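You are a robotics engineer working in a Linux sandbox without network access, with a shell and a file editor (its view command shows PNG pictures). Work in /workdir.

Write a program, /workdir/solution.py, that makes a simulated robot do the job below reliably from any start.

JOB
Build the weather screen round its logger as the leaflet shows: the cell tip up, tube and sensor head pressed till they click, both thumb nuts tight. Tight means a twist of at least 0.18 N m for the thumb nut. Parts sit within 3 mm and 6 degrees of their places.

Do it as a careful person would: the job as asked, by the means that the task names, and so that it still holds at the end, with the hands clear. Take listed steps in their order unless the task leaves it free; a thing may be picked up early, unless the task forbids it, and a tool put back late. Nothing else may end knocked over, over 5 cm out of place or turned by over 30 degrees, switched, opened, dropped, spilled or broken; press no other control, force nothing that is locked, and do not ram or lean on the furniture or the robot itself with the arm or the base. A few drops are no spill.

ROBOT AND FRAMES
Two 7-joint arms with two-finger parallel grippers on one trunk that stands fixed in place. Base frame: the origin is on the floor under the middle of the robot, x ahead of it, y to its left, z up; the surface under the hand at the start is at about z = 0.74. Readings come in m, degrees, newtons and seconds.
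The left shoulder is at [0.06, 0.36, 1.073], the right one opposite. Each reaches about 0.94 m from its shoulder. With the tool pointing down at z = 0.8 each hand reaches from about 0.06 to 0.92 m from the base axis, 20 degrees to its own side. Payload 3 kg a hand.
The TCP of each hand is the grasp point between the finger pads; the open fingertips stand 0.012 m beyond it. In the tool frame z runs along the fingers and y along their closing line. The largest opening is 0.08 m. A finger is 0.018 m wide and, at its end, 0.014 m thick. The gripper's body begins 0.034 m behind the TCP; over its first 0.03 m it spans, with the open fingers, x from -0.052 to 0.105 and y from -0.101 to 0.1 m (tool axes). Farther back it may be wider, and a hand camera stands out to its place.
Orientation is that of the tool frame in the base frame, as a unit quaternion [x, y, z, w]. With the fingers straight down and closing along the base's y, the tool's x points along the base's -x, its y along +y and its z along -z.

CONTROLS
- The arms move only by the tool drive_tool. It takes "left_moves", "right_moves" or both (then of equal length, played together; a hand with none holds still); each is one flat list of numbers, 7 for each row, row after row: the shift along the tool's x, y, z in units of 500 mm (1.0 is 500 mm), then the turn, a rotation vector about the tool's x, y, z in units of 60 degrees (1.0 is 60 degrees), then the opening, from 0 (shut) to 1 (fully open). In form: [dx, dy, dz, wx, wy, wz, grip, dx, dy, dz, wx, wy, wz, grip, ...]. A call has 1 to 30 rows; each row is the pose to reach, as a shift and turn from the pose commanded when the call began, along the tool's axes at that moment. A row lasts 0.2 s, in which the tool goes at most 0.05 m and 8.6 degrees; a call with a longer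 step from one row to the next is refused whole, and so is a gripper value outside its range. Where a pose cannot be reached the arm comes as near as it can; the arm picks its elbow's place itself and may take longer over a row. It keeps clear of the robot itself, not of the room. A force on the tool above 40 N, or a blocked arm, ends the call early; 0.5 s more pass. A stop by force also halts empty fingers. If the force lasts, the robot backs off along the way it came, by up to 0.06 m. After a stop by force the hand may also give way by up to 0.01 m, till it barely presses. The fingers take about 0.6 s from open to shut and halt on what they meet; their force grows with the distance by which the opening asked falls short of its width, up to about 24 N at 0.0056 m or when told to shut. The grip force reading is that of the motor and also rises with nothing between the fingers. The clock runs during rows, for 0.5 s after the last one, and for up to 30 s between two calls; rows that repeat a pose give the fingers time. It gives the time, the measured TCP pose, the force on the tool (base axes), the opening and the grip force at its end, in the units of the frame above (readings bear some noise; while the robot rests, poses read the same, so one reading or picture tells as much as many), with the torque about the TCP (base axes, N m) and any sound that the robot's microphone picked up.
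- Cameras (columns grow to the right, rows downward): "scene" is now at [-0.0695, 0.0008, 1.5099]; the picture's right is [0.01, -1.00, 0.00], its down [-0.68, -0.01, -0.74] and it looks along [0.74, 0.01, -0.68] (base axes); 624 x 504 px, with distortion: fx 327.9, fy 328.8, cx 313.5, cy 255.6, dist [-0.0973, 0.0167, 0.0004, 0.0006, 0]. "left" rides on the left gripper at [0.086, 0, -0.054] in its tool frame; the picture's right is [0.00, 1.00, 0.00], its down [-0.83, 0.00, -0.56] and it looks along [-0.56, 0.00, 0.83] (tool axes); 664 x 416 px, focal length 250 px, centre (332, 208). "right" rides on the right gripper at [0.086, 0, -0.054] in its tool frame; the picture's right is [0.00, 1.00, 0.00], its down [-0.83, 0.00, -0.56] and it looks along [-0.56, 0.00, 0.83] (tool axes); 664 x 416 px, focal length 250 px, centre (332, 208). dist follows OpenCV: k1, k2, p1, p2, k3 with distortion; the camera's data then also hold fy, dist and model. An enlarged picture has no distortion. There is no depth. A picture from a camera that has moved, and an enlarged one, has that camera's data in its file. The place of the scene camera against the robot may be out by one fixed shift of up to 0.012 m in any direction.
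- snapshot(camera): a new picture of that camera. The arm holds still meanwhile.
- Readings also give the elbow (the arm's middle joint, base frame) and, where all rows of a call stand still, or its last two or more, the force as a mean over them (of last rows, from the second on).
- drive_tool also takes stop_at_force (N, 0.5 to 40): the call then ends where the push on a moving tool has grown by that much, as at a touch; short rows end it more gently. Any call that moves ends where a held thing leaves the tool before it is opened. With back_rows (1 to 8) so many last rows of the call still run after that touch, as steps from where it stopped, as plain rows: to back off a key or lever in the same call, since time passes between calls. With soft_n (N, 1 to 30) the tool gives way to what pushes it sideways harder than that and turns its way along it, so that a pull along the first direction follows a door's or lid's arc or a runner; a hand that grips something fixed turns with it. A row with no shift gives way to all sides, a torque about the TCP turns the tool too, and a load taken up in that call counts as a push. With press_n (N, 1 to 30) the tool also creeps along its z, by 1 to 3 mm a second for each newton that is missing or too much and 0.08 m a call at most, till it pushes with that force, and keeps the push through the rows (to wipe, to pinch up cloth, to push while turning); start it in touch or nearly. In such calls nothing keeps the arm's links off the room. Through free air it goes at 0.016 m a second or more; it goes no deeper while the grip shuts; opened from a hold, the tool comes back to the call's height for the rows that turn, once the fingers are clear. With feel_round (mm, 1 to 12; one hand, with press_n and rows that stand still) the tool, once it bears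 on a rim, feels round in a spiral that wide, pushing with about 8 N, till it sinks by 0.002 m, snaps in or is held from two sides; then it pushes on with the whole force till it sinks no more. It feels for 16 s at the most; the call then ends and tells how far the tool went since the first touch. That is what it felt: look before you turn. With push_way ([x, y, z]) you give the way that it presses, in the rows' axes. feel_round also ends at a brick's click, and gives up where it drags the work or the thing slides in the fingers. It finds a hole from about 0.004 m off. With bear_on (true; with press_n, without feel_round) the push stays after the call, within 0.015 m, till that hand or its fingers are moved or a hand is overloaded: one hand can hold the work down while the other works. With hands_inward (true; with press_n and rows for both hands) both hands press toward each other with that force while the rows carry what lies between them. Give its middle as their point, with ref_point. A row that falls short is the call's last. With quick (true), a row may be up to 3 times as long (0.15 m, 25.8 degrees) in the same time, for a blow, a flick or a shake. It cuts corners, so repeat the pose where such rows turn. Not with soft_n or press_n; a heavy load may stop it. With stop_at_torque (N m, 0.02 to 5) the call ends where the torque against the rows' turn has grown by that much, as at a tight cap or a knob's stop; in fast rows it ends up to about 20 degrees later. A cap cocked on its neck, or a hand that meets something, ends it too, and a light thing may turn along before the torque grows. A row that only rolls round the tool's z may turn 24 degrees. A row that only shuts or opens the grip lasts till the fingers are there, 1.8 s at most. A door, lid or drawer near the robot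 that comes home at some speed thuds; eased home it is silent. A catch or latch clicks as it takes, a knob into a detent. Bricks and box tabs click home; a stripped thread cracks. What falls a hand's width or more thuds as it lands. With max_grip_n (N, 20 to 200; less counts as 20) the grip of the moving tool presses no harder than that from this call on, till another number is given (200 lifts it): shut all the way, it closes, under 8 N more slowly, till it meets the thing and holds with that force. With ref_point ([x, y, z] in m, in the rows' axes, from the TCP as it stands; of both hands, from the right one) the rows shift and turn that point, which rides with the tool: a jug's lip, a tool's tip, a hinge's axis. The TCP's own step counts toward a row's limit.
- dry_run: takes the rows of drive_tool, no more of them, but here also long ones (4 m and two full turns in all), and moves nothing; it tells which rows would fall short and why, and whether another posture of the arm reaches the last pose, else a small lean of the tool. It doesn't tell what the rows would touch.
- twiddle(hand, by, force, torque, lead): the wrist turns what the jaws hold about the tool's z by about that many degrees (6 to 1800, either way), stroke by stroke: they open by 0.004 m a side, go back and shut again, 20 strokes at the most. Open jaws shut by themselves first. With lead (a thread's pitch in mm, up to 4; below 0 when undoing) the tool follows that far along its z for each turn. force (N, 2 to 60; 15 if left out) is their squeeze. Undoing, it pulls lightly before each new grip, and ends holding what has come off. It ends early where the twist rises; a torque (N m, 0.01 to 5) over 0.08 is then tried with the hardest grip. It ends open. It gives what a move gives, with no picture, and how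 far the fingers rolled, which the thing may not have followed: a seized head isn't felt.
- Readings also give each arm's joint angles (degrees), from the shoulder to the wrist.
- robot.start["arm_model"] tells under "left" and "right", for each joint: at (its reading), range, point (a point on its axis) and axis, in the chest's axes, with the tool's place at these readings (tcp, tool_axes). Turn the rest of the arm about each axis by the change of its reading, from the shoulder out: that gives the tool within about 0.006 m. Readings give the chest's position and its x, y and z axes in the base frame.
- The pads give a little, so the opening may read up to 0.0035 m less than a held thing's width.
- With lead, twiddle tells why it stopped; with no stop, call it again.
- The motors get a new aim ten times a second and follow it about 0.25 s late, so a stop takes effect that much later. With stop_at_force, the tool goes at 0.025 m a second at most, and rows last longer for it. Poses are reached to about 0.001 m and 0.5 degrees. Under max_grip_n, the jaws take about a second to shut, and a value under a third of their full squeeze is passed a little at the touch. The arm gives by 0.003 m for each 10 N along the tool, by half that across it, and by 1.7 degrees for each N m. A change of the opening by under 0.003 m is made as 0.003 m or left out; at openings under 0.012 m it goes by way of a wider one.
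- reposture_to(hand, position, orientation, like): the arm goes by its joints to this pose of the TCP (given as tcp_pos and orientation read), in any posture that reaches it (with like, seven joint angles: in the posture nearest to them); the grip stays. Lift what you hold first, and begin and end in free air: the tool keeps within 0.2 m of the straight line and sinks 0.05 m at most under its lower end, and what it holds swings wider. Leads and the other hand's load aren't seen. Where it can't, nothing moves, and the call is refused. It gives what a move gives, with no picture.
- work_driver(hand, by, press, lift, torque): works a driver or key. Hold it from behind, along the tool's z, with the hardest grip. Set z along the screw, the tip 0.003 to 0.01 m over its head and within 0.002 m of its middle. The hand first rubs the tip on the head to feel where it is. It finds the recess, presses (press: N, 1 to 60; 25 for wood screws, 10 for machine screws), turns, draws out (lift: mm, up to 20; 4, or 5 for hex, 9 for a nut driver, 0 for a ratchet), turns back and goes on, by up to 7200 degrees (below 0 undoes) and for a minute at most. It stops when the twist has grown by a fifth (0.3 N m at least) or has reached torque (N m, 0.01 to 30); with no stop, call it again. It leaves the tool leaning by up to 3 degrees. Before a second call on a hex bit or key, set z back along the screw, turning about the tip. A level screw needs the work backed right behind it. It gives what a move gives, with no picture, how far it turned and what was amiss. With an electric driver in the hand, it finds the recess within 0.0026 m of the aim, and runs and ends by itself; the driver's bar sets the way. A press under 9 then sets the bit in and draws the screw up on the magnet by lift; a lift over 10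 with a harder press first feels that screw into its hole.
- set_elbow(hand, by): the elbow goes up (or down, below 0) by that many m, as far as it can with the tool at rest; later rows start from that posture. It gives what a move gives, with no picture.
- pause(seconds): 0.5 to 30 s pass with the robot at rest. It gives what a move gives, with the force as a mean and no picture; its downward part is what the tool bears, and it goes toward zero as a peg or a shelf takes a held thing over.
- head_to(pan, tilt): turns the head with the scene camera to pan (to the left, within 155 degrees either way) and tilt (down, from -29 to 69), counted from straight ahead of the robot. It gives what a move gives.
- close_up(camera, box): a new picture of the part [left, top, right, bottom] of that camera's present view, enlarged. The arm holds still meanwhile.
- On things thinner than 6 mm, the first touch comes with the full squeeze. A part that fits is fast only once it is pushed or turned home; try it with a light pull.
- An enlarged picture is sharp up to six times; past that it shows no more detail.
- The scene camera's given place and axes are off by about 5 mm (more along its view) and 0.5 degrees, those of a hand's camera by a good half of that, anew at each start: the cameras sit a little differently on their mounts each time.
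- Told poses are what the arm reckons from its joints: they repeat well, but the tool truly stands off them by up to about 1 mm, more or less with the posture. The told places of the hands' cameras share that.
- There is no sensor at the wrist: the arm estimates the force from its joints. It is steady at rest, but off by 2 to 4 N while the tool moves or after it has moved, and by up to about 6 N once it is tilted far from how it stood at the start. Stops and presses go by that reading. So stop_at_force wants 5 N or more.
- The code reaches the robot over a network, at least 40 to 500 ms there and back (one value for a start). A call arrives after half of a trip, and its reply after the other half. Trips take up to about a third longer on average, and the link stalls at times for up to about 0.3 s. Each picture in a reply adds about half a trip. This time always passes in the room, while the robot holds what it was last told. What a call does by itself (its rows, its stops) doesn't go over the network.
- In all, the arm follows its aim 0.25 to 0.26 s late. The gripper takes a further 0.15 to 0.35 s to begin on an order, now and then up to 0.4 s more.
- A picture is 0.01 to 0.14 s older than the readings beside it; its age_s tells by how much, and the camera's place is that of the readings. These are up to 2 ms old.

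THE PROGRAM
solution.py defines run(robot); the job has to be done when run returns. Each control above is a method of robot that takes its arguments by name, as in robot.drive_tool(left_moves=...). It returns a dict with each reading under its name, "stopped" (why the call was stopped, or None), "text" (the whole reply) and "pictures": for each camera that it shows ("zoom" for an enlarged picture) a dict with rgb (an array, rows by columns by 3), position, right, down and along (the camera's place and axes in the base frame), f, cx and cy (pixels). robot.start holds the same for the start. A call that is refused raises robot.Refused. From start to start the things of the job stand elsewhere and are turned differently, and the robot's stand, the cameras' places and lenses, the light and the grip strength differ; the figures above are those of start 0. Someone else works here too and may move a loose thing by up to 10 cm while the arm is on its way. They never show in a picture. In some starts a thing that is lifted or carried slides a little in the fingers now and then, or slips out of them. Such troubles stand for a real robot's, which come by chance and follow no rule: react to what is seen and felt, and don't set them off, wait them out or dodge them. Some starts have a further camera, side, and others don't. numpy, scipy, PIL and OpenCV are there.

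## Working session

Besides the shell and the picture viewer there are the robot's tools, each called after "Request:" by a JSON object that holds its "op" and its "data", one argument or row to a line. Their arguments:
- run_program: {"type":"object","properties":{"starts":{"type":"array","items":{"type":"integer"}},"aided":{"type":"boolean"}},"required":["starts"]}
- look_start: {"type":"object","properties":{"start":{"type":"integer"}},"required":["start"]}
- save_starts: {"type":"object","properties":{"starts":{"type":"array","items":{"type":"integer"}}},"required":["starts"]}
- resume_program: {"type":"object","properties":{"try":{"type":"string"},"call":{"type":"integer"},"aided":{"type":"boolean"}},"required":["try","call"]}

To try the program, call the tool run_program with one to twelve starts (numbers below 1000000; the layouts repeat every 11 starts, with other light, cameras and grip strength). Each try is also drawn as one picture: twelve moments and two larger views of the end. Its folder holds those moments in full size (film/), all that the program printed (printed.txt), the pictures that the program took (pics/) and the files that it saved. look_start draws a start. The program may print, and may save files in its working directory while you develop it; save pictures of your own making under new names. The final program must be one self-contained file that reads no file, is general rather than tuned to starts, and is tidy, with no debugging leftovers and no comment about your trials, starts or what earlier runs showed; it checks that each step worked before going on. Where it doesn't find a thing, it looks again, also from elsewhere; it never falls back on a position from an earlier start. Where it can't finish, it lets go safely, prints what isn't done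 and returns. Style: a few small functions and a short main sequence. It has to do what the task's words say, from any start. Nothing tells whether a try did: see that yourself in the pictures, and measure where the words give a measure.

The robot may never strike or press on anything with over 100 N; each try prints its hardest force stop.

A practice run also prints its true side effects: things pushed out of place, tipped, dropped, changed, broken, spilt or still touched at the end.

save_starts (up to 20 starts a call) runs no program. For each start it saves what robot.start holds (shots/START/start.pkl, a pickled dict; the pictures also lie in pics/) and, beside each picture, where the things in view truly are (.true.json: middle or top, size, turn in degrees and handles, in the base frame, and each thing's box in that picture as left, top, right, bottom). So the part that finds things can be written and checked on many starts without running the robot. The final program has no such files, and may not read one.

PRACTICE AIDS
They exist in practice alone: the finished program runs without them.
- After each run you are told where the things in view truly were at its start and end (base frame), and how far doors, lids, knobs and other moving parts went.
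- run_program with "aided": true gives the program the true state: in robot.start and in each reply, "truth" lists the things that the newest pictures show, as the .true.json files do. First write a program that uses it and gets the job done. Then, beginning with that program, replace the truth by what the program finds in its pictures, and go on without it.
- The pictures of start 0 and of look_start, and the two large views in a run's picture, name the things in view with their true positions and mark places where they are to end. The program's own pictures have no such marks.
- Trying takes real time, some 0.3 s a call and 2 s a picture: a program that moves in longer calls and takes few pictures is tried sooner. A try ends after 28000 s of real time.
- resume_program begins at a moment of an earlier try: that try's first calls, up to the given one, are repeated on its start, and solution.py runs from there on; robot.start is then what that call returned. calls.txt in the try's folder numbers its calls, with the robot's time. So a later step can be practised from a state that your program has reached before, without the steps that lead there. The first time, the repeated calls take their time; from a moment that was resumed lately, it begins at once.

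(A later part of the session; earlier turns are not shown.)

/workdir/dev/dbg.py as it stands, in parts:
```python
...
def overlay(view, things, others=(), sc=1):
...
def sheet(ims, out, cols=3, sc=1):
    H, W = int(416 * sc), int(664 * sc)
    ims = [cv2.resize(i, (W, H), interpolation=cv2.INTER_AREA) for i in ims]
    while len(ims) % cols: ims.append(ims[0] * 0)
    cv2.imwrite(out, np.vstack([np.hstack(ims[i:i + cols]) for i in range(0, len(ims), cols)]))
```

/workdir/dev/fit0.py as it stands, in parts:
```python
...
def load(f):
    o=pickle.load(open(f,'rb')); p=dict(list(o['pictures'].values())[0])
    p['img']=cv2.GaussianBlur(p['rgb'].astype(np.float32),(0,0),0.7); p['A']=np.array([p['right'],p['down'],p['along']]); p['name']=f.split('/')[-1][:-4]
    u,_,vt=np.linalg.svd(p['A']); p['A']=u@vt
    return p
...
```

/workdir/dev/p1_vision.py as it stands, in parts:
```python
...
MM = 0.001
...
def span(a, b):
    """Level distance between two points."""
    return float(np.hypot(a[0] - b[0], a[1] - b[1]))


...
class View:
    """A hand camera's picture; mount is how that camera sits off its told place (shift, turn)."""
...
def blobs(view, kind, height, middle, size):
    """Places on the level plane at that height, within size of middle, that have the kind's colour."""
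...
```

```bash
cd /workdir && cat dev/dbg.py && cat dev/lib1.py && cat dev/mont.py && cat dev/e5lib.py
```

```text
import pickle, numpy as np, cv2, json, glob, time
np.set_printoptions(precision=1, suppress=True, linewidth=200)
def overlay(view, things, others=(), sc=1):
    im = cv2.resize(view.picture['rgb'][..., ::-1], None, fx=sc, fy=sc, interpolation=cv2.INTER_CUBIC).copy()
    for c in cv2.findContours((view.free < 0.5).astype(np.uint8), cv2.RETR_LIST, cv2.CHAIN_APPROX_SIMPLE)[0]:
        cv2.polylines(im, [(c * sc).astype(np.int32)], True, (255, 128, 0), 1)
    for t in things:
        local, n = outline(view, t, others)
        for u, v in view.project(t.world(local)):
            cv2.circle(im, (int(((u + .5) * sc - .5) * 16), int(((v + .5) * sc - .5) * 16)), 12, (0, 0, 255), -1, cv2.LINE_AA, 4)
    return cv2.rotate(im, cv2.ROTATE_180)
def label(im, text):
    cv2.rectangle(im, (0, 0), (len(text) * 9, 16), (0, 0, 0), -1); cv2.putText(im, text, (2, 12), 0, 0.45, (0, 255, 255), 1); return im
def sheet(ims, out, cols=3, sc=1):
    H, W = int(416 * sc), int(664 * sc)
    ims = [cv2.resize(i, (W, H), interpolation=cv2.INTER_AREA) for i in ims]
    while len(ims) % cols: ims.append(ims[0] * 0)
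    cv2.imwrite(out, np.vstack([np.hstack(ims[i:i + cols]) for i in range(0, len(ims), cols)]))
import pickle
import numpy as np, cv2
from scipy.spatial.transform import Rotation as Rot
np.set_printoptions(precision=4, suppress=True, linewidth=200)
DOWN = Rot.from_quat([0, 1, 0, 0])
CAM = np.array([0.086, 0, -0.054]); ALONG = np.array([-0.563, 0, 0.8265])
def down(yaw=0.0, pitch=0.0):
    return Rot.from_euler('z', yaw, degrees=True) * Rot.from_euler('y', -pitch, degrees=True) * DOWN
class Arm:
    def __init__(s, robot, side):
        s.r, s.side = robot, side
        s.take(robot.start)
        s.g = min(1.0, s.w / 0.0799)
        s.pic = None
    def take(s, o):
        s.last = o
        s.p = np.array(o[s.side + '_tcp_pos']); s.R = Rot.from_quat(o[s.side + '_orientation'])
        s.w = o[s.side + '_grip_width']; s.F = np.array(o[s.side + '_ft_force']); s.T = np.array(o[s.side + '_ft_torque'])
        return o
    def go(s, p=None, R=None, g=None, step=0.045, hold=0, quiet=False, **kw):
        p = s.p if p is None else np.array(p, float); R = s.R if R is None else R; g = s.g if g is None else g
        d = s.R.inv().apply(p - s.p); w = (s.R.inv() * R).as_rotvec(degrees=True)
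        n = int(max(1, np.ceil(np.linalg.norm(d) / step), np.ceil(np.linalg.norm(w) / 8)))
        rows = [list(d * k / n / 0.5) + list(w * k / n / 60) + [g] for k in range(1, n + 1)]
        rows += [rows[-1]] * hold
        o = s.take(s.r.drive_tool(**{s.side + '_moves': [float(v) for r in rows for v in r]}, **kw))
        s.g = g; s.pic = None
        extra = [l for l in o['text'].split('\n') if not l.startswith(('t:', 'left_', 'right_', 'chest', 'head pan', 'left joints', 'right joints'))]
        if not quiet: print(s.side, 't', o['t'], 'cmd', p, 'err', ((s.p - p) * 1000).round(1), (s.R * R.inv()).as_rotvec(degrees=True).round(2), 'F', s.F, 'w', s.w, o['stopped'], extra)
        return o
    def snap(s):
        o = s.r.snapshot(camera=s.side); s.pic = o['pictures'][s.side]
        return o
    def cam(s):
        R = s.R
        return dict(position=s.p + R.apply(CAM), right=R.apply([0, 1, 0]), down=R.apply([-0.8265, 0, -0.563]), along=R.apply(ALONG), f=249.9, cx=332, cy=208)
    def zoom(s, P, k):
        u, v = proj(s.cam(), P)
        w, h = 664 / k / 2, 416 / k / 2
        u = min(max(u, w), 664 - w); v = min(max(v, h), 416 - h)
        return s.r.close_up(camera=s.side, box=[int(u - w), int(v - h), int(u + w), int(v + h)])
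    def view(s, P, d, yaw, pitch, up=0):
        R = down(yaw, pitch)
        ray = R.apply(ALONG + np.tan(np.radians(up)) * np.array([-0.8265, 0, -0.563])); ray /= np.linalg.norm(ray)
        return s.go(np.array(P) - d * ray - R.apply(CAM), R, hold=2)
def proj(pic, P):
    d = np.asarray(P, float) - pic['position']
    z = d @ pic['along']
    return np.stack([pic['cx'] + pic['f'] * (d @ pic['right']) / z, pic['cy'] + pic['f'] * (d @ pic['down']) / z], -1)
def save(name, o):
    o = dict(o)
    pickle.dump(o, open(name + '.pkl', 'wb'))
    for c, p in o.get('pictures', {}).items():
        cv2.imwrite(f'{name}.png', p['rgb'][..., ::-1])
import sys,cv2,numpy as np
# usage: mont.py out cols flip(0/1) scale files...
out,cols,flip,sc=sys.argv[1],int(sys.argv[2]),int(sys.argv[3]),float(sys.argv[4])
ims=[]
for f in sys.argv[5:]:
    i=cv2.imread(f)
    if flip: i=cv2.rotate(i,cv2.ROTATE_180)
    i=cv2.resize(i,None,fx=sc,fy=sc,interpolation=cv2.INTER_AREA if sc<1 else cv2.INTER_CUBIC)
    cv2.putText(i,f.split('/')[-1][:-4],(3,14),0,0.5,(0,255,255),1)
    ims.append(i)
H=max(i.shape[0] for i in ims);W=max(i.shape[1] for i in ims)
rows=(len(ims)+cols-1)//cols
M=np.zeros((H*rows,W*cols,3),np.uint8)
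for k,i in enumerate(ims): M[k//cols*H:k//cols*H+i.shape[0],k%cols*W:k%cols*W+i.shape[1]]=i
cv2.imwrite(out,M)
Z = np.array([0, 0, 1.0])
B = dict(right=np.array([0.7633, -0.0223, 0]), left=np.array([0.7635, -0.0229, 0])); BA = -74.3
U = np.array([np.cos(np.radians(BA)), np.sin(np.radians(BA)), 0]) * 0.043
def at(A, P, R, G=np.zeros(3), **kw):
    return A.go(P - R.apply(G), R, **kw)
def shot(A, name, P=None, k=1):
    o = A.snap() if P is None else A.zoom(P, k)
    save(name, {**o, 'p': A.p, 'q': A.R.as_quat()}); return o
def spacer(A, xy, rod, yaw, depth=0.026):
    G = np.array([0.001, 0, 0.007]); R = down(10, 20)
    P = np.array([*xy, 0.765 - 0.0045])
    at(A, P + 0.145 * Z, R, G, g=0.4, quiet=True)
    at(A, P + 0.02 * Z, R, G, quiet=True); at(A, P, R, G, quiet=True); A.go(g=0, quiet=True)
    at(A, P + 0.145 * Z, R, G, quiet=True)
    R = down(yaw, 20); T = rod + (0.8765 + 0.0115) * Z - 0.001 * np.array([1, 0, 0])
    at(A, T + 0.012 * Z, R, G, quiet=True); at(A, T + 0.003 * Z, R, G, quiet=True)
    at(A, T - depth * Z, R, G, stop_at_force=10)
    A.go(g=0.23, quiet=True); A.go(A.p + 0.05 * Z, quiet=True)
SP = [(0.603, -0.176), (0.606, -0.226), (0.61, -0.276), (0.613, -0.326), (0.616, -0.375), (0.653, -0.173), (0.656, -0.223), (0.659, -0.273), (0.662, -0.323), (0.665, -0.372)]
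def two(R, k, depth=0.026):
    for j in (0, 1):
        spacer(R, np.array(SP[2 * k + j]) + [-0.0006, 0.0005], B['right'] + (1 - 2 * j) * U, 25 - 9 * j, depth)
    R.go([0.6, -0.3, 0.95], down(10, 20), quiet=True)
def ring(L, near, k, pitch=20):
    for it in range(3):
        t = min((t for t in L.snap()['truth'] if t['name'] == 'louvre ring'), key=lambda t: np.hypot(*(np.array(t['centre'][:2]) - near)))
        near = np.array(t['centre'][:2]); R = down(t['yaw'] + 90 - 32, pitch); P = np.r_[near + [-0.0007, 0], 0.7703]
        at(L, P + (0.1, 0.025, 0.02)[it] * Z, R, g=0.95)
    pass
    at(L, P, R, stop_at_force=10); L.go(g=0)
    at(L, P + 0.145 * Z, R)
    shot(L, f'r{k}b')
    R = down(BA + 90 - 32, pitch); T = B['left'] + (0.8765 + 0.0163) * Z
    at(L, T + 0.022 * Z, R); pass; at(L, T + 0.003 * Z, R); pass
    at(L, B['left'] + max(0.852, 0.7704 + 0.018 * (k + 1) + 0.0143) * Z, R, stop_at_force=10)
    shot(L, f'r{k}e')
    L.go(g=0.85); L.go(L.p + 0.06 * Z)
    shot(L, f'r{k}f')
    L.go([0.62, 0.3, 0.95], down(-20, 10), quiet=True)

def pickup(A, xy, z, yaw, pitch, g, lift):
    R = down(yaw, pitch); G = np.array([0.001, 0, 0.004]); P = np.r_[xy, z] + R.apply(G) * Z
    at(A, P + lift * Z, R, G, g=g, quiet=True)
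    at(A, P + 0.02 * Z, R, G, quiet=True); at(A, P, R, G, stop_at_force=8); A.go(g=0)
    at(A, P + 0.03 * Z, R, G, step=0.01); at(A, P + lift * Z, R, G)
def over(A, xy, z, yaw, pitch, **kw):
    R = down(yaw, pitch); G = np.array([0.001, 0, 0.004]); P = np.r_[xy[:2], z] + R.apply(G) * Z
    return at(A, P, R, G, **kw)
```

```bash
cd /workdir && cat dev/survey_data.py && cat dev/e5.py dev/e6.py dev/e7.py && cat dev/last.sh && cat shots/0/pics/*right*.true.json | head -80; ls shots/0 shots/0/pics
```

```text
def run(robot):
    import json
    L, R = Arm(robot, 'left'), Arm(robot, 'right')
    out = []
    def keep(A, o, name):
        out.append(dict(name=name, side=A.side, pic=list(o['pictures'].values())[0], p=A.p, q=A.R.as_quat(), w=A.w, truth=o.get('truth')))
    for A, sg in ((L, 1), (R, -1)):
        A.go([0.68, sg * 0.27, 1.03], down(0, -12), quiet=True); keep(A, A.snap(), 'survey')
    R.go([0.80, -0.36, 0.90], down(0, 10), quiet=True); keep(R, R.snap(), 'tray'); keep(R, R.zoom([0.83, -0.39, 0.77], 2), 'trayz')
    pickle.dump(out, open('data.pkl', 'wb'))
def run(robot):
    L, R = Arm(robot, 'left'), Arm(robot, 'right')
    L.go([0.62, 0.3, 0.95], down(-20, 10))
    for k, near in enumerate([(0.648, 0.175), (0.671, 0.38), (0.82, 0.162), (0.86, 0.354)]):
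        two(R, k)
        ring(L, np.array(near), k)
    R.go([0.7, -0.35, 0.95], down(0, 20))

    b = B['right']
    pickup(R, [0.8783, -0.4103], 0.8365 + 0.0143, 0, 20, 0.5, 0.14)
    shot(R, 'tube0')
    over(R, b, 0.99, 25, 20); shot(R, 'tube1')
    over(R, b, 0.905, 25, 20); shot(R, 'tube2')
    over(R, b, 0.86, 25, 20, stop_at_force=8); shot(R, 'tube3')
    over(R, b, 0.86, 25, 20, stop_at_force=25); shot(R, 'tube4')
    R.go(g=0.35); R.go(R.p + 0.04 * Z); shot(R, 'tube5', b + 0.86 * Z, 3)
def run(robot):
    L, R = Arm(robot, 'left'), Arm(robot, 'right')
    b = B['right']
    R.go(R.p + 0.03 * Z); R.go(R.p + 0.01 * Z)
    pickup(R, [0.7665, -0.3593], 0.7645 + 0.0138, 0, 20, 0.4, 0.15)
    over(R, b, 0.925, 25, 20); over(R, b, 0.898, 25, 20); shot(R, 'cell1', b + 0.865 * Z, 3)
    over(R, b, 0.872, 25, 20, stop_at_force=6); shot(R, 'cell2', b + 0.865 * Z, 3)
    R.go(g=0.3); R.go(R.p + 0.04 * Z); shot(R, 'cell3', b + 0.865 * Z, 4)
    pickup(R, [0.7868, -0.418], 0.760 + 0.0138, 0, 20, 0.55, 0.16)
    over(R, b, 0.935, 25, 20); over(R, b, 0.908, 25, 20); shot(R, 'head1', b + 0.87 * Z, 3)
    over(R, b, 0.875, 25, 20, stop_at_force=7); shot(R, 'head2', b + 0.865 * Z, 3)
    o = R.go(R.p - 0.001 * Z, hold=10, press_n=25, push_way=[float(v) for v in R.R.inv().apply(-Z)]); print(o['text'][-600:]); shot(R, 'head3', b + 0.865 * Z, 3)
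    R.go(g=0.45); R.go(R.p + 0.04 * Z); shot(R, 'head4', b + 0.865 * Z, 4)
    spacer(R, np.array(SP[8]) + [-0.0006, 0.0005], b + U, 16, 0.022)
    spacer(R, np.array(SP[9]) + [-0.0006, 0.0005], b - U, 16, 0.022)
    shot(R, 'sp')
    pickup(R, [0.8055, -0.2255], 0.765 + 0.0138, 11, 20, 0.75, 0.15)
    shot(R, 'roof0')
    over(R, b, 0.925, 15.8, 20); over(R, b, 0.907, 15.8, 20);  shot(R, 'roof1')
    over(R, b, 0.883, 15.8, 20, stop_at_force=8); shot(R, 'roof2')
    R.go(g=0.58); R.go(R.p + 0.04 * Z); shot(R, 'roof3')
    R.go(R.p + 0.01 * Z)
def tw(A, **kw):
    o = A.take(A.r.twiddle(hand=A.side, **kw)); A.g = A.w / 0.08
    extra = [l for l in o['text'].split('\n') if not l.startswith(('t:', 'left_', 'right_', 'chest', 'head pan', 'left joints'))]
    print('twiddle', kw, 't', o['t'], A.p, (A.R * DOWN.inv()).as_rotvec(degrees=True), 'F', A.F, 'T', A.T, 'w', A.w, o['stopped'], extra)
def run(robot):
    L, R = Arm(robot, 'left'), Arm(robot, 'right')
    b = B['right']
    L.view(b + U + 0.88 * Z, 0.33, -60, 42)
    R.go([0.72, -0.3, 0.95], down(0, 0))
    pickup(R, [0.8216, -0.3546], 0.774 + 0.012, 0, 0, 0.5, 0.16)
    over(R, b + U, 0.94, 25, 0); over(R, b + U, 0.917, 25, 0); shot(R, 'nut1', b + U + 0.88 * Z, 3)
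    over(R, b + U, 0.895, 25, 0, stop_at_force=6); shot(R, 'nut2', b + U + 0.88 * Z, 3)
    shot(L, 'nut2L', b + U + 0.88 * Z, 5)
    for k in range(8):
        tw(R, by=360, lead=1.5, torque=0.25, force=15)
        shot(L, f'nut3L{k}', b + U + 0.88 * Z, 5)
    R.go(R.p + 0.05 * Z)
    shot(R, 'nut4')
ls -d /workdir/runs/* | tail -1
{"time_s": 0.0, "things": [{"name": "screen base", "centre": [0.764, -0.023, 0.808], "size": [0.15, 0.112, 0.136], "yaw": -74.0, "tilt": 0, "foot_top_z": [0.74, 0.876], "box": [449, 186, 566, 276]}, {"name": "louvre ring", "centre": [0.648, 0.175, 0.752], "size": [0.129, 0.129, 0.024], "yaw": -85.0, "tilt": 0, "foot_top_z": [0.74, 0.763], "box": [581, 123, 664, 196]}, {"name": "louvre ring", "centre": [0.671, 0.38, 0.752], "size": [0.129, 0.129, 0.024], "yaw": -109.0, "tilt": 0, "foot_top_z": [0.74, 0.763]}, {"name": "louvre ring", "centre": [0.82, 0.162, 0.752], "size": [0.129, 0.129, 0.024], "yaw": -72.0, "tilt": 0, "foot_top_z": [0.74, 0.763], "box": [531, 212, 603, 262]}, {"name": "louvre ring", "centre": [0.86, 0.354, 0.752], "size": [0.129, 0.129, 0.024], "yaw": -105.0, "tilt": 0, "foot_top_z": [0.74, 0.763], "box": [608, 228, 664, 274]}, {"name": "screen roof", "centre": [0.806, -0.226, 0.759], "size": [0.129, 0.129, 0.038], "yaw": -79.0, "tilt": 0, "foot_top_z": [0.74, 0.778], "box": [351, 208, 416, 258]}, {"name": "spacer", "centre": [0.603, -0.176, 0.757], "size": [0.013, 0.013, 0.016], "yaw": -87.0, "tilt": 0, "foot_top_z": [0.749, 0.765], "box": [425, 136, 437, 148]}, {"name": "spacer", "centre": [0.606, -0.226, 0.757], "size": [0.013, 0.013, 0.016], "yaw": -87.0, "tilt": 0, "foot_top_z": [0.749, 0.765], "box": [394, 138, 405, 150]}, {"name": "spacer", "centre": [0.61, -0.276, 0.757], "size": [0.013, 0.013, 0.016], "yaw": -87.0, "tilt":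 0, "foot_top_z": [0.749, 0.765], "box": [362, 140, 372, 152]}, {"name": "spacer", "centre": [0.613, -0.326, 0.757], "size": [0.013, 0.013, 0.016], "yaw": -87.0, "tilt": 0, "foot_top_z": [0.749, 0.765], "box": [331, 142, 340, 154]}, {"name": "spacer", "centre": [0.616, -0.375, 0.757], "size": [0.013, 0.013, 0.016], "yaw": -87.0, "tilt": 0, "foot_top_z": [0.749, 0.765], "box": [300, 144, 309, 156]}, {"name": "spacer", "centre": [0.653, -0.173, 0.757], "size": [0.013, 0.013, 0.016], "yaw": -87.0, "tilt": 0, "foot_top_z": [0.749, 0.765], "box": [421, 165, 432, 177]}, {"name": "spacer", "centre": [0.656, -0.223, 0.757], "size": [0.013, 0.013, 0.016], "yaw": -87.0, "tilt": 0, "foot_top_z": [0.749, 0.765], "box": [391, 167, 402, 178]}, {"name": "spacer", "centre": [0.659, -0.273, 0.757], "size": [0.013, 0.013, 0.016], "yaw": -87.0, "tilt": 0, "foot_top_z": [0.749, 0.765], "box": [362, 169, 371, 180]}, {"name": "spacer", "centre": [0.662, -0.323, 0.757], "size": [0.013, 0.013, 0.016], "yaw": -87.0, "tilt": 0, "foot_top_z": [0.749, 0.765], "box": [333, 170, 342, 182]}, {"name": "spacer", "centre": [0.665, -0.372, 0.757], "size": [0.013, 0.013, 0.016], "yaw": -87.0, "tilt": 0, "foot_top_z": [0.749, 0.765], "box": [304, 172, 312, 183]}]}shots/0:
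pics
start.pkl

shots/0/pics:
000_left.json
000_left.png
000_left.true.json
000_right.json
000_right.png
000_right.true.json
000_scene.json
000_scene.png
000_scene.true.json
```

```bash
cd /workdir && mkdir -p tmp && python -c "
import pickle,cv2,numpy as np
ims=[]
for k in (1,2,3,4):
    d=pickle.load(open(f'runs/011_start{k}/data.pkl','rb'))
    row=[]
    for e in d:
        if k==1: print(e['name'],e['side'],e['p'],e['q'],e['w'],e['pic'].keys(), e['pic']['f'])
        row.append(cv2.resize(cv2.rotate(e['pic']['rgb'][...,::-1],cv2.ROTATE_180),None,fx=.72,fy=.72,interpolation=cv2.INTER_AREA))
    ims.append(np.hstack(row))
cv2.imwrite('tmp/a.png',np.vstack(ims))
d=pickle.load(open(f'runs/011_start1/data.pkl','rb'))
for t in d[1]['truth']: print(t)
"
```

```text
survey left [0.6794 0.2702 1.0311] [ 0.00099947  0.99447307 -0.00299841 -0.10494439] 0.0801 dict_keys(['position', 'right', 'down', 'along', 'f', 'cx', 'cy', 'age_s', 'rgb']) 249.9
survey right [ 0.6795 -0.2699  1.0302] [-0.00100047  0.99446651  0.         -0.10504928] 0.0801 dict_keys(['position', 'right', 'down', 'along', 'f', 'cx', 'cy', 'age_s', 'rgb']) 249.9
tray right [ 0.8011 -0.3597  0.9013] [0.00100029 0.99629046 0.00200058 0.08602508] 0.0801 dict_keys(['position', 'right', 'down', 'along', 'f', 'cx', 'cy', 'age_s', 'rgb']) 249.9
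trayz right [ 0.8011 -0.3597  0.9013] [0.00100029 0.99629046 0.00200058 0.08602508] 0.0801 dict_keys(['position', 'right', 'down', 'along', 'f', 'cx', 'cy', 'age_s', 'rgb']) 499.8
{'name': 'screen base', 'centre': [0.779, -0.007, 0.808], 'size': [0.15, 0.112, 0.136], 'yaw': -94.0, 'tilt': 0, 'foot_top_z': [0.74, 0.876]}
{'name': 'louvre ring', 'centre': [0.675, 0.17, 0.752], 'size': [0.129, 0.129, 0.024], 'yaw': -82.0, 'tilt': 0, 'foot_top_z': [0.74, 0.763]}
{'name': 'louvre ring', 'centre': [0.659, 0.363, 0.752], 'size': [0.129, 0.129, 0.024], 'yaw': -94.0, 'tilt': 0, 'foot_top_z': [0.74, 0.763]}
{'name': 'louvre ring', 'centre': [0.866, 0.173, 0.752], 'size': [0.129, 0.129, 0.024], 'yaw': -73.0, 'tilt': 0, 'foot_top_z': [0.74, 0.763]}
{'name': 'louvre ring', 'centre': [0.826, 0.351, 0.752], 'size': [0.129, 0.129, 0.024], 'yaw': -78.0, 'tilt': 0, 'foot_top_z': [0.74, 0.763]}
{'name': 'screen roof', 'centre': [0.807, -0.199, 0.759], 'size': [0.129, 0.129, 0.038], 'yaw': -79.0, 'tilt': 0, 'foot_top_z': [0.74, 0.778]}
{'name': 'spacer', 'centre': [0.633, -0.134, 0.757], 'size': [0.013, 0.013, 0.016], 'yaw': -94.0, 'tilt': 0, 'foot_top_z': [0.749, 0.765]}
{'name': 'spacer', 'centre': [0.63, -0.184, 0.757], 'size': [0.013, 0.013, 0.016], 'yaw': -94.0, 'tilt': 0, 'foot_top_z': [0.749, 0.765]}
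{'name': 'spacer', 'centre': [0.626, -0.234, 0.757], 'size': [0.013, 0.013, 0.016], 'yaw': -94.0, 'tilt': 0, 'foot_top_z': [0.749, 0.765]}
{'name': 'spacer', 'centre': [0.622, -0.284, 0.757], 'size': [0.013, 0.013, 0.016], 'yaw': -94.0, 'tilt': 0, 'foot_top_z': [0.749, 0.765]}
{'name': 'spacer', 'centre': [0.618, -0.334, 0.757], 'size': [0.013, 0.013, 0.016], 'yaw': -94.0, 'tilt': 0, 'foot_top_z': [0.749, 0.765]}
{'name': 'spacer', 'centre': [0.683, -0.138, 0.757], 'size': [0.013, 0.013, 0.016], 'yaw': -94.0, 'tilt': 0, 'foot_top_z': [0.749, 0.765]}
{'name': 'spacer', 'centre': [0.679, -0.188, 0.757], 'size': [0.013, 0.013, 0.016], 'yaw': -94.0, 'tilt': 0, 'foot_top_z': [0.749, 0.765]}
{'name': 'spacer', 'centre': [0.676, -0.238, 0.757], 'size': [0.013, 0.013, 0.016], 'yaw': -94.0, 'tilt': 0, 'foot_top_z': [0.749, 0.765]}
{'name': 'spacer', 'centre': [0.672, -0.288, 0.757], 'size': [0.013, 0.013, 0.016], 'yaw': -94.0, 'tilt': 0, 'foot_top_z': [0.749, 0.765]}
{'name': 'spacer', 'centre': [0.668, -0.337, 0.757], 'size': [0.013, 0.013, 0.016], 'yaw': -94.0, 'tilt': 0, 'foot_top_z': [0.749, 0.765]}
```

View /workdir/tmp/a.png

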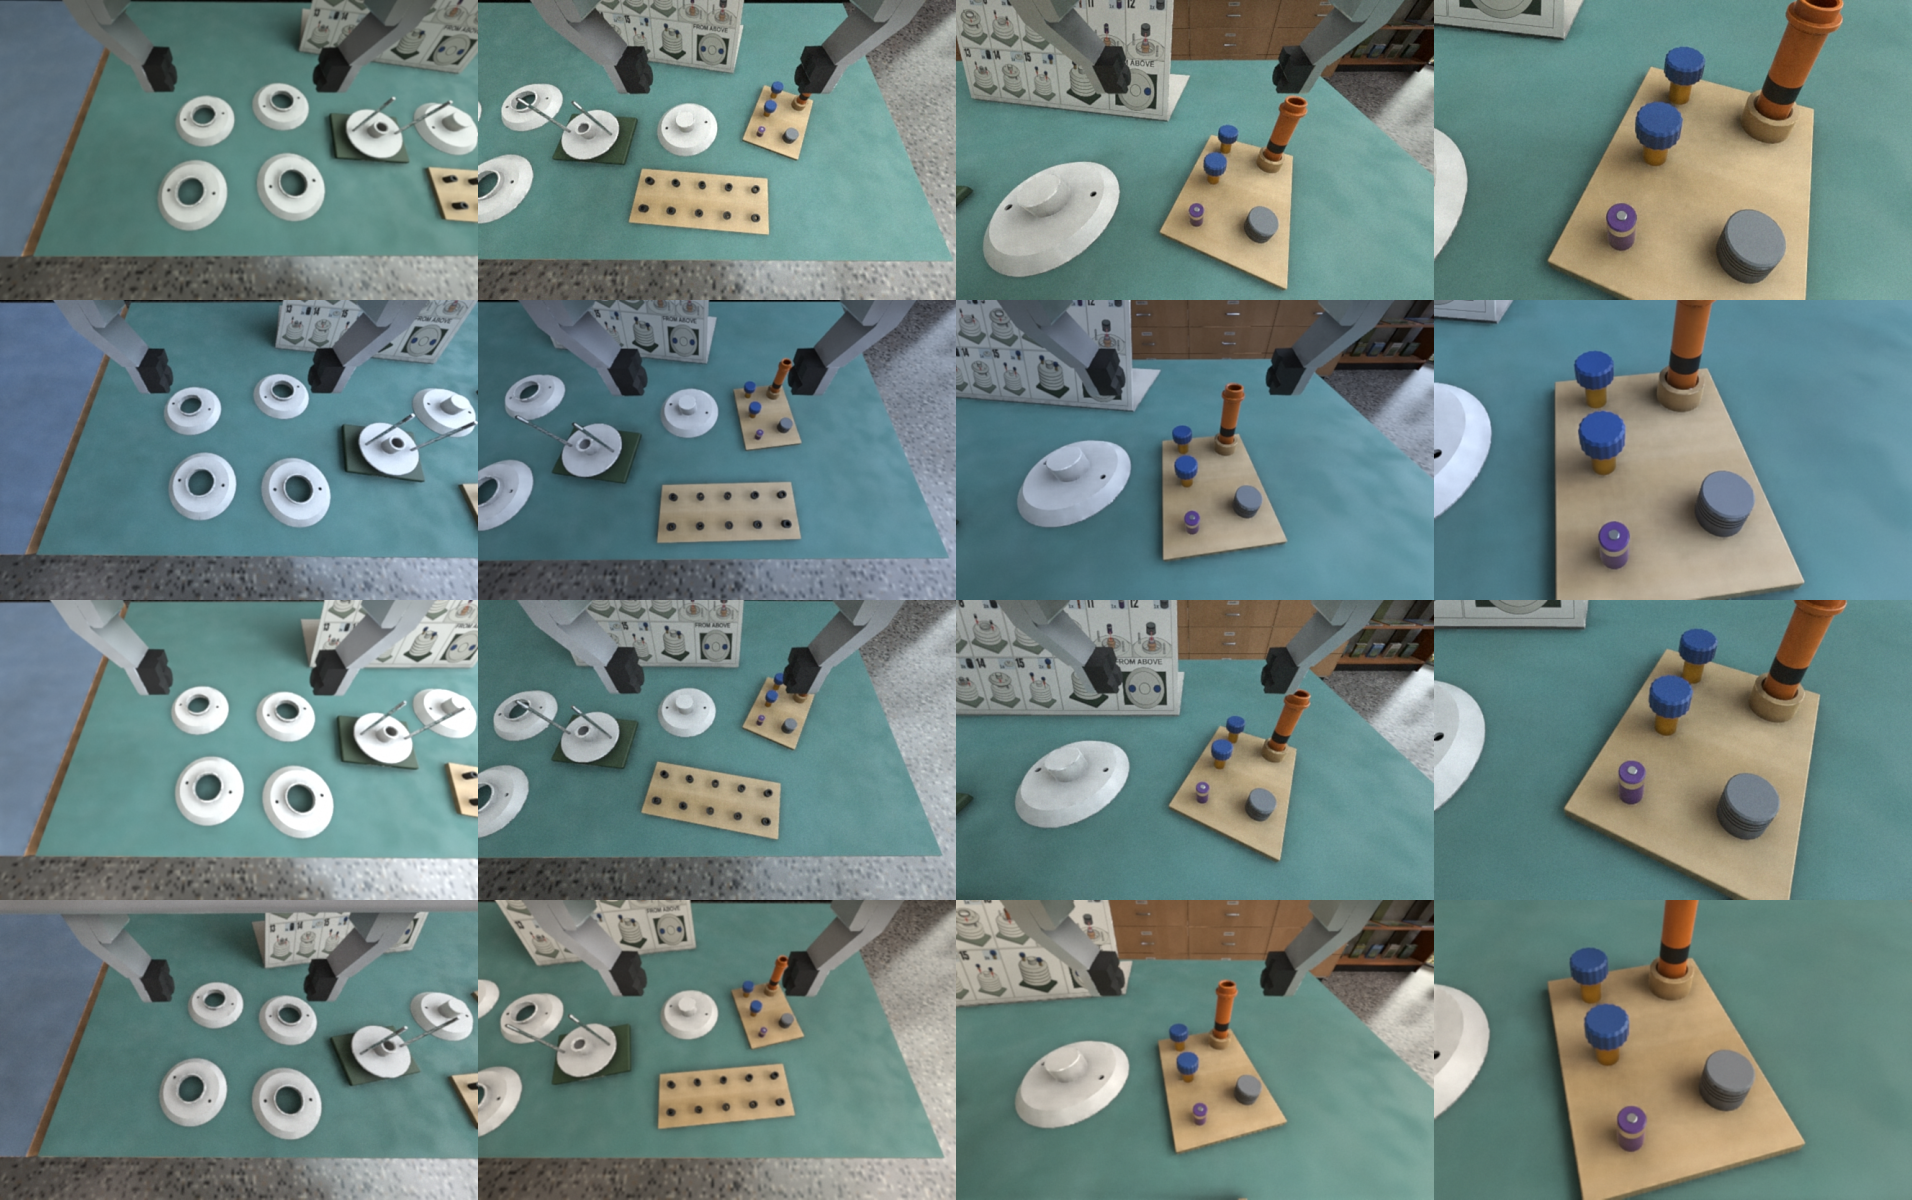

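```bash
cd /workdir && python -c "
import pickle,cv2,numpy as np
ims=[]
for k in (5,6,7,8,9,10):
    d=pickle.load(open(f'runs/011_start{k}/data.pkl','rb'))
    row=[]
    for e in (d[0],d[1],d[3]):
        row.append(cv2.resize(cv2.rotate(e['pic']['rgb'][...,::-1],cv2.ROTATE_180),None,fx=.6,fy=.6,interpolation=cv2.INTER_AREA))
    ims.append(np.hstack(row))
cv2.imwrite('tmp/a.png',np.vstack(ims))
"
```

```text
(no output)
```

View /workdir/tmp/a.png

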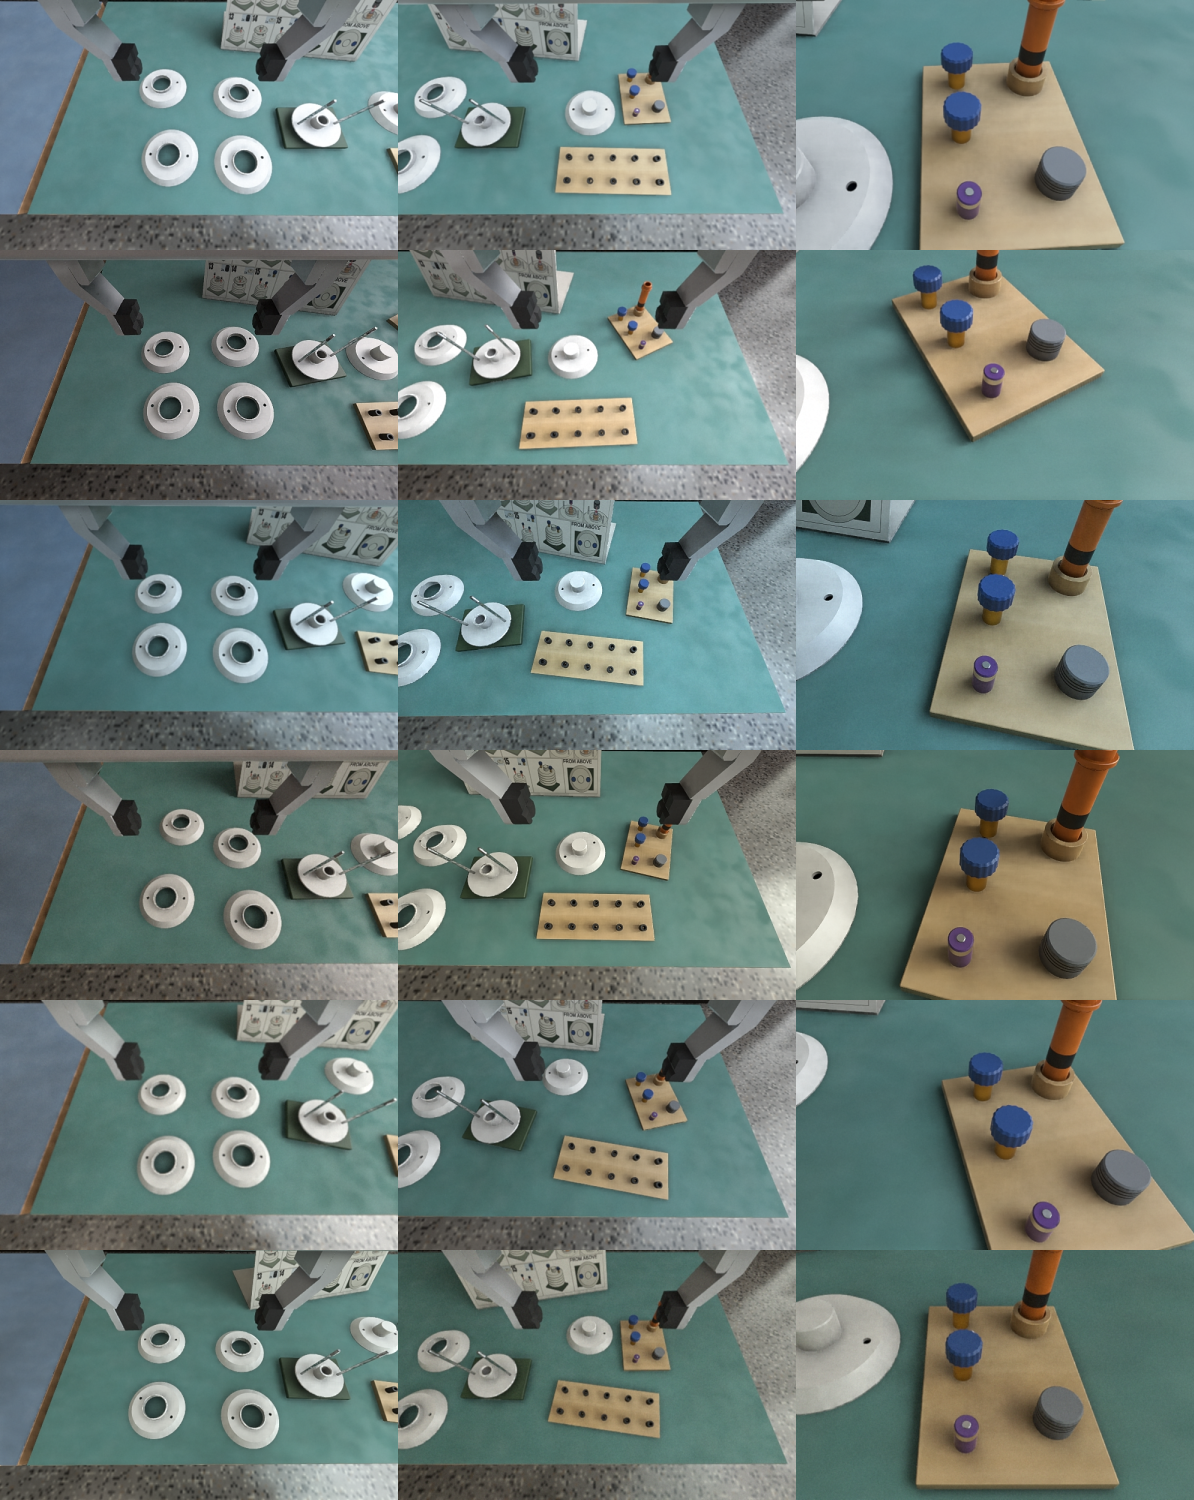

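```bash
cd /workdir && cat > dev/t1.py <<'EOF'
exec(open('/workdir/dev/p1_vision.py').read()); exec(open('/workdir/dev/dbg.py').read())
def fingers(p, q, w):
    R = Rot.from_quat(q); out = []
    for s in (1, -1):
        for part in ([(13, 10, -1, 15), (-12, 11, -1, 20)], [(-8, 11, -1, 20), (-26, 13, 0, 32), (-45, 14, 8, 45)]):
            out.append(p + R.apply([[a * x * MM, s * (w / 2 + y * MM), z * MM] for z, x, y0, y1 in part for a in (1, -1) for y in (y0, y1)]))
    return out
NAMES = {'screen base': 'base', 'louvre ring': 'ring', 'screen roof': 'roof', 'spacer': 'spacer'}
if __name__ == '__main__':
    d = pickle.load(open('runs/011_start1/data.pkl', 'rb'))
    print({t['name'] for e in d for t in e['truth']})
    ims = []
    for e in d[:3]:
        v = View(e['pic'], np.zeros(6), fingers(e['p'], e['q'], e['w']))
        ims.append(overlay(v, []))
    for f in ('006_start0/s1a', '008_start0/r2b', '009_start0/cell1', '009_start0/roof0', '010_start0/nut1', '008_start0/tube0'):
        try: o = pickle.load(open(f'runs/{f}.pkl', 'rb'))
        except Exception as ex: print(ex); continue
        w = {'s1a': .0126, 'r2b': .0558, 'cell1': .0136, 'roof0': .0374, 'nut1': .0241, 'tube0': .0187}[f.split('/')[1]]
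        v = View(list(o['pictures'].values())[0], np.zeros(6), fingers(o['p'], o['q'], w))
        ims.append(overlay(v, []))
    sheet(ims, 'tmp/a.png', 3, 0.9)
EOF
python dev/t1.py; ls runs/006_start0 runs/007_start0 runs/008_start0 runs/009_start0 runs/010_start0 runs/003_start0 | grep -v png | tr '\n' ' '
```

```text
{'screen base', 'spacer', 'sensor head', 'logger board', 'screen roof', 'spacer board', 'louvre ring', 'logger tube', 'logger cell', 'thumb nut'}
runs/003_start0: baseS.pkl baseS1.pkl baseU.pkl baseU1.pkl calls.txt film leafA.pkl leafB.pkl leafC.pkl pics printed.txt ringS.pkl ringS1.pkl ringU.pkl ringU1.pkl side_cell.pkl side_head.pkl side_nut.pkl side_tube.pkl solution.py sp.pkl sp1.pkl sp2.pkl spS.pkl top_cell.pkl top_head.pkl top_nut.pkl top_tube.pkl trayS.pkl trayT.pkl trayU.pkl  runs/006_start0: calls.txt film pics printed.txt r0.pkl s1L.pkl s1a.pkl s1b.pkl s1c.pkl s2a.pkl s2b.pkl s2c.pkl solution.py  runs/007_start0: calls.txt film pics printed.txt r0a.pkl r0b.pkl r0c.pkl r0d.pkl r0e.pkl r0f.pkl r1a.pkl r1b.pkl r1c.pkl r1d.pkl r1e.pkl r1f.pkl r2a.pkl r2b.pkl r2c.pkl r2d.pkl r2e.pkl r2f.pkl r3a.pkl r3b.pkl r3c.pkl r3d.pkl r3e.pkl r3f.pkl solution.py  runs/008_start0: calls.txt film pics printed.txt r0b.pkl r0e.pkl r0f.pkl r1b.pkl r1e.pkl r1f.pkl r2b.pkl r2e.pkl r2f.pkl r3b.pkl r3e.pkl r3f.pkl solution.py tube0.pkl tube1.pkl tube2.pkl tube3.pkl tube4.pkl tube5.pkl  runs/009_start0: calls.txt cell1.pkl cell2.pkl cell3.pkl film head1.pkl head2.pkl head3.pkl head4.pkl pics printed.txt roof0.pkl roof1.pkl roof2.pkl roof3.pkl solution.py sp.pkl  runs/010_start0: calls.txt film nut1.pkl nut2.pkl nut2L.pkl nut3L0.pkl nut3L1.pkl nut3L2.pkl nut3L3.pkl nut3L4.pkl nut3L5.pkl nut3L6.pkl nut3L7.pkl nut4.pkl pics printed.txt solution.py 
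```

View /workdir/tmp/a.png

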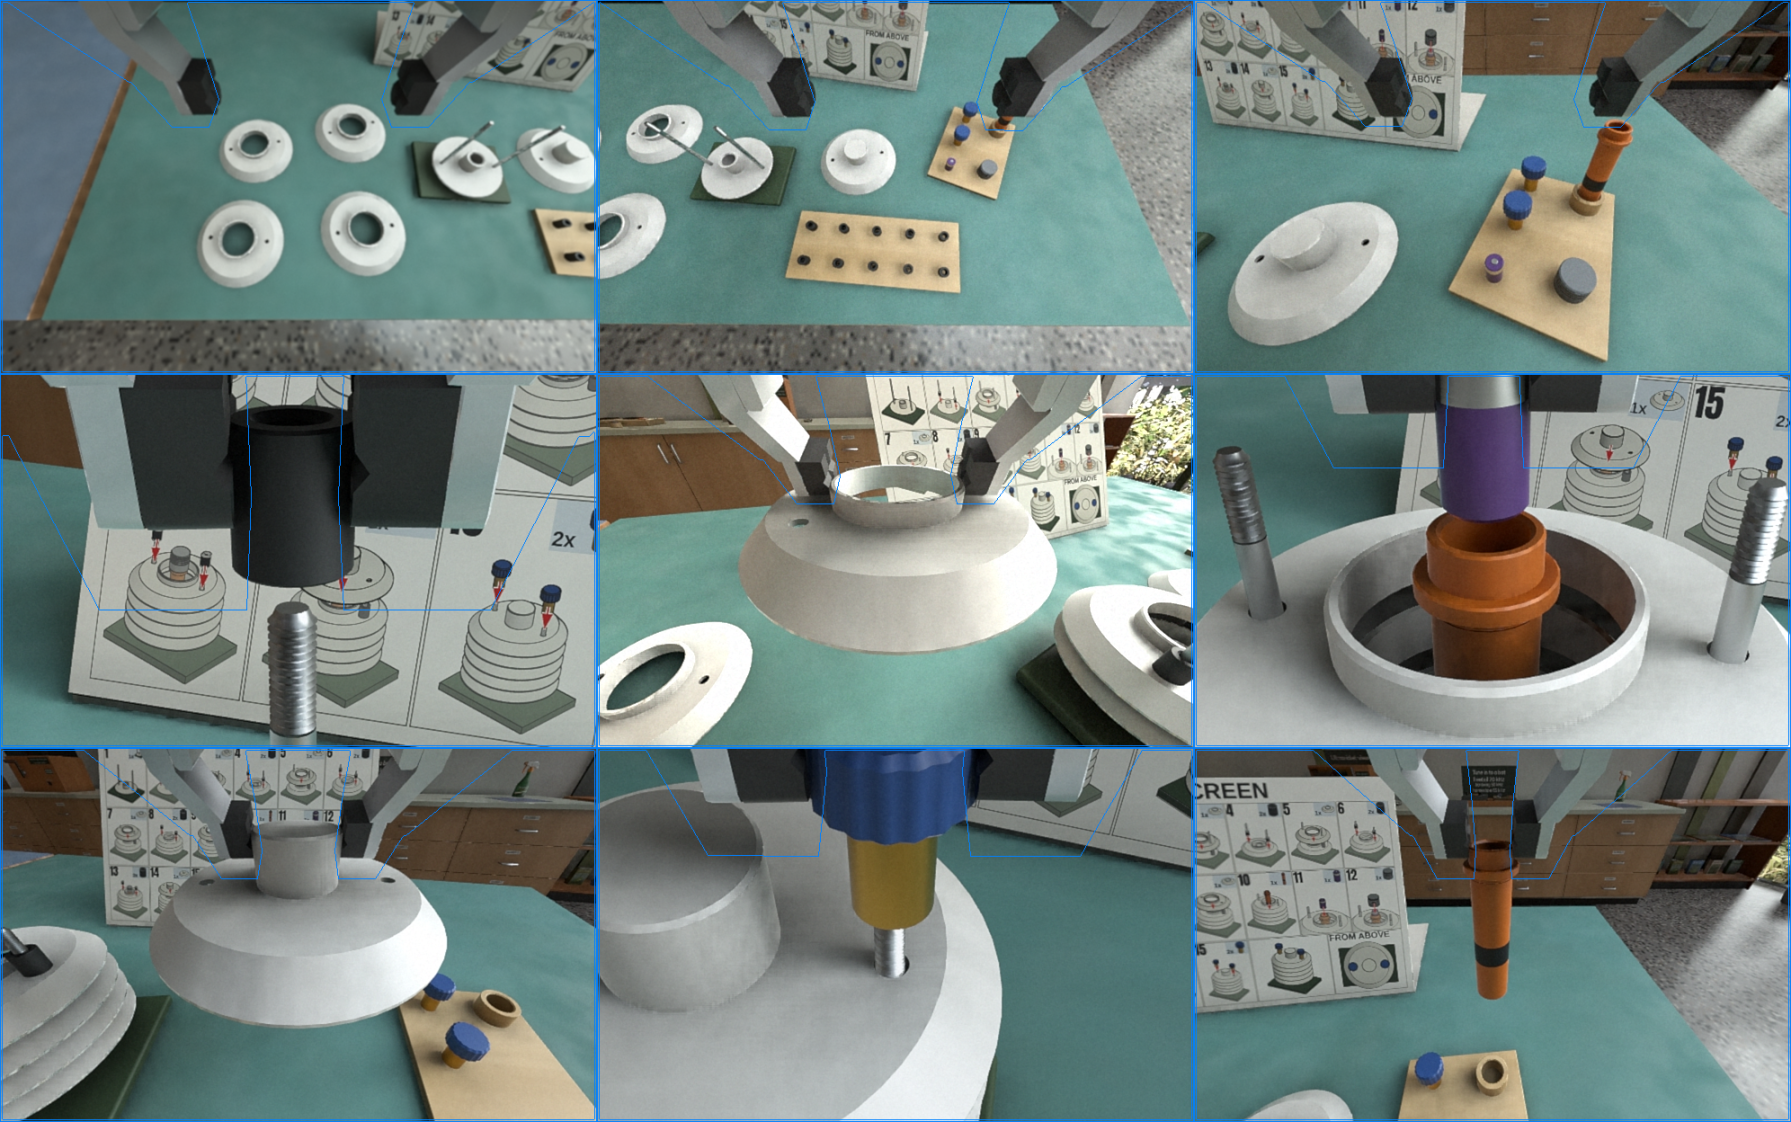

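```bash
cd /workdir && sed -i 's/for part in (\[(13, 10, -1, 15), (-12, 11, -1, 20)\], \[(-8, 11, -1, 20), (-26, 13, 0, 32), (-45, 14, 8, 45)\])/for part in ([(12, 6, -0.5, 15), (4, 10, -0.5, 17), (-12, 10, -0.5, 19)], [(-8, 10, 0, 19), (-26, 12, 0, 30), (-45, 14, 8, 45)])/' dev/t1.py && cat > dev/t2.py <<'EOF'
import sys
__name__='x'; exec(open('/workdir/dev/t1.py').read())
NAMES.update({'sensor head': 'head', 'logger tube': 'tube', 'logger cell': 'cell', 'thumb nut': 'nut'})
FOOT = dict(base=.74, ring=.74, roof=.74, spacer=.749, head=.749, cell=.749, nut=.749, tube=.749)
H = dict(base=31, ring=12, roof=12, spacer=10, head=15, cell=15, nut=32, tube=60)
for k in range(1, 11):
    d = pickle.load(open(f'runs/011_start{k}/data.pkl', 'rb'))
    if k == 1: print([(t['name'], t['foot_top_z']) for t in d[2]['truth']])
    for e, kinds in ((d[0], ['ring', 'base']), (d[1], ['base', 'roof', 'spacer', 'head', 'cell', 'nut', 'tube']), (d[2], ['head', 'cell', 'nut', 'tube'])):
        v = View(e['pic'], np.zeros(6), fingers(e['p'], e['q'], e['w']))
        s = f"{k} {e['name']} {e['side'][0]} "
        for kind in kinds:
            tr = [t for t in e['truth'] if NAMES.get(t['name']) == kind]
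            t0 = time.time()
            c = blobs(v, kind, FOOT[kind] + H[kind] * MM, np.array([0.76, 0.25 if e['side'] == 'left' else -0.25, 0]), np.array([0.24, 0.33]))
            rank = [next((i for i, p in enumerate(c) if span(p, t['centre']) < 0.012 + SOLIDS[kind].radius * .2), -1) for t in tr]
            s += f"| {kind} n={len(c)} {rank} "
        print(s)
EOF
python dev/t2.py
```

```text
[('screen base', [0.74, 0.876]), ('louvre ring', [0.74, 0.763]), ('louvre ring', [0.74, 0.763]), ('louvre ring', [0.74, 0.763]), ('louvre ring', [0.74, 0.763]), ('screen roof', [0.74, 0.778]), ('spacer', [0.749, 0.765]), ('spacer', [0.749, 0.765]), ('spacer', [0.749, 0.765]), ('logger cell', [0.749, 0.773]), ('logger tube', [0.749, 0.843]), ('sensor head', [0.749, 0.772]), ('thumb nut', [0.749, 0.786]), ('thumb nut', [0.749, 0.786]), ('logger board', [0.74, 0.767]), ('spacer board', [0.74, 0.755])]
1 survey l | ring n=10 [0, 1, 4, 2] | base n=5 [0] 
1 survey r | base n=5 [0] | roof n=5 [0] | spacer n=19 [3, 5, 6, 9, 8, 1, 0, 4, 2, 7] | head n=78 [] | cell n=1 [] | nut n=3 [] | tube n=10 [] 
1 tray r | head n=36 [3] | cell n=1 [0] | nut n=11 [0, 1] | tube n=8 [1] 
2 survey l | ring n=9 [2, 1, 4, 3] | base n=5 [0] 
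2 survey r | base n=5 [0] | roof n=5 [0] | spacer n=16 [6, 5, 10, 7, 0, 3, 9, 8, 2, 4] | head n=72 [] | cell n=1 [] | nut n=5 [] | tube n=13 [] 
2 tray r | head n=31 [1] | cell n=1 [0] | nut n=10 [0, 1] | tube n=8 [-1] 
3 survey l | ring n=11 [4, 0, 3, 1] | base n=5 [0] 
3 survey r | base n=5 [0] | roof n=5 [0] | spacer n=14 [6, 2, 9, 7, 4, 0, 3, 8, 5, 1] | head n=76 [] | cell n=1 [] | nut n=3 [] | tube n=10 [] 
3 tray r | head n=34 [2] | cell n=2 [0] | nut n=12 [0, 1] | tube n=8 [-1] 
4 survey l | ring n=9 [3, 0, 1, 2] | base n=5 [0] 
4 survey r | base n=5 [0] | roof n=5 [0] | spacer n=15 [2, 7, 10, 9, 6, 3, 4, 1, 0, 5] | head n=66 [] | cell n=1 [] | nut n=5 [] | tube n=12 [] 
4 tray r | head n=24 [] | cell n=1 [] | nut n=10 [] | tube n=8 [] 
5 survey l | ring n=7 [1, 0, 4, 3] | base n=5 [0] 
5 survey r | base n=5 [0] | roof n=5 [1] | spacer n=27 [5, 10, 6, 7, 2, 0, 8, 3, 4, 1] | head n=66 [] | cell n=1 [] | nut n=2 [] | tube n=10 [] 
5 tray r | head n=29 [] | cell n=1 [] | nut n=9 [] | tube n=9 [] 
6 survey l | ring n=9 [4, 3, 1, 2] | base n=7 [0] 
6 survey r | base n=5 [0] | roof n=5 [1] | spacer n=21 [3, 2, 4, 9, 8, 1, 0, 7, 6, 5] | head n=76 [] | cell n=1 [] | nut n=5 [] | tube n=10 [] 
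6 tray r | head n=33 [] | cell n=2 [0] | nut n=4 [] | tube n=8 [] 
7 survey l | ring n=7 [1, 3, 4, 2] | base n=6 [0] 
7 survey r | base n=5 [0] | roof n=5 [0] | spacer n=24 [3, 6, 8, 9, 2, 7, 5, 4, 1, 0] | head n=75 [] | cell n=1 [] | nut n=2 [] | tube n=9 [] 
7 tray r | head n=31 [1] | cell n=1 [0] | nut n=8 [0, 1] | tube n=7 [-1] 
8 survey l | ring n=9 [4, 1, 2, 3] | base n=5 [0] 
8 survey r | base n=4 [0] | roof n=5 [0] | spacer n=18 [3, 6, 8, 9, 5, 7, 0, 2, 1, 4] | head n=66 [] | cell n=1 [] | nut n=4 [] | tube n=12 [] 
8 tray r | head n=32 [] | cell n=1 [] | nut n=10 [] | tube n=8 [] 
9 survey l | ring n=9 [3, 2, 4, 0] | base n=5 [0] 
9 survey r | base n=5 [0] | roof n=5 [0] | spacer n=16 [7, 8, 9, 6, 1, 2, 3, 5, 0, 4] | head n=69 [] | cell n=1 [] | nut n=2 [] | tube n=9 [] 
9 tray r | head n=29 [] | cell n=1 [] | nut n=8 [] | tube n=8 [] 
10 survey l | ring n=9 [4, 0, 1, 2] | base n=5 [0] 
10 survey r | base n=5 [0] | roof n=5 [0] | spacer n=13 [6, 8, 9, 5, 0, 3, 7, 1, 4, 2] | head n=69 [] | cell n=1 [] | nut n=4 [] | tube n=11 [] 
10 tray r | head n=32 [] | cell n=2 [0] | nut n=11 [] | tube n=9 [] 
```

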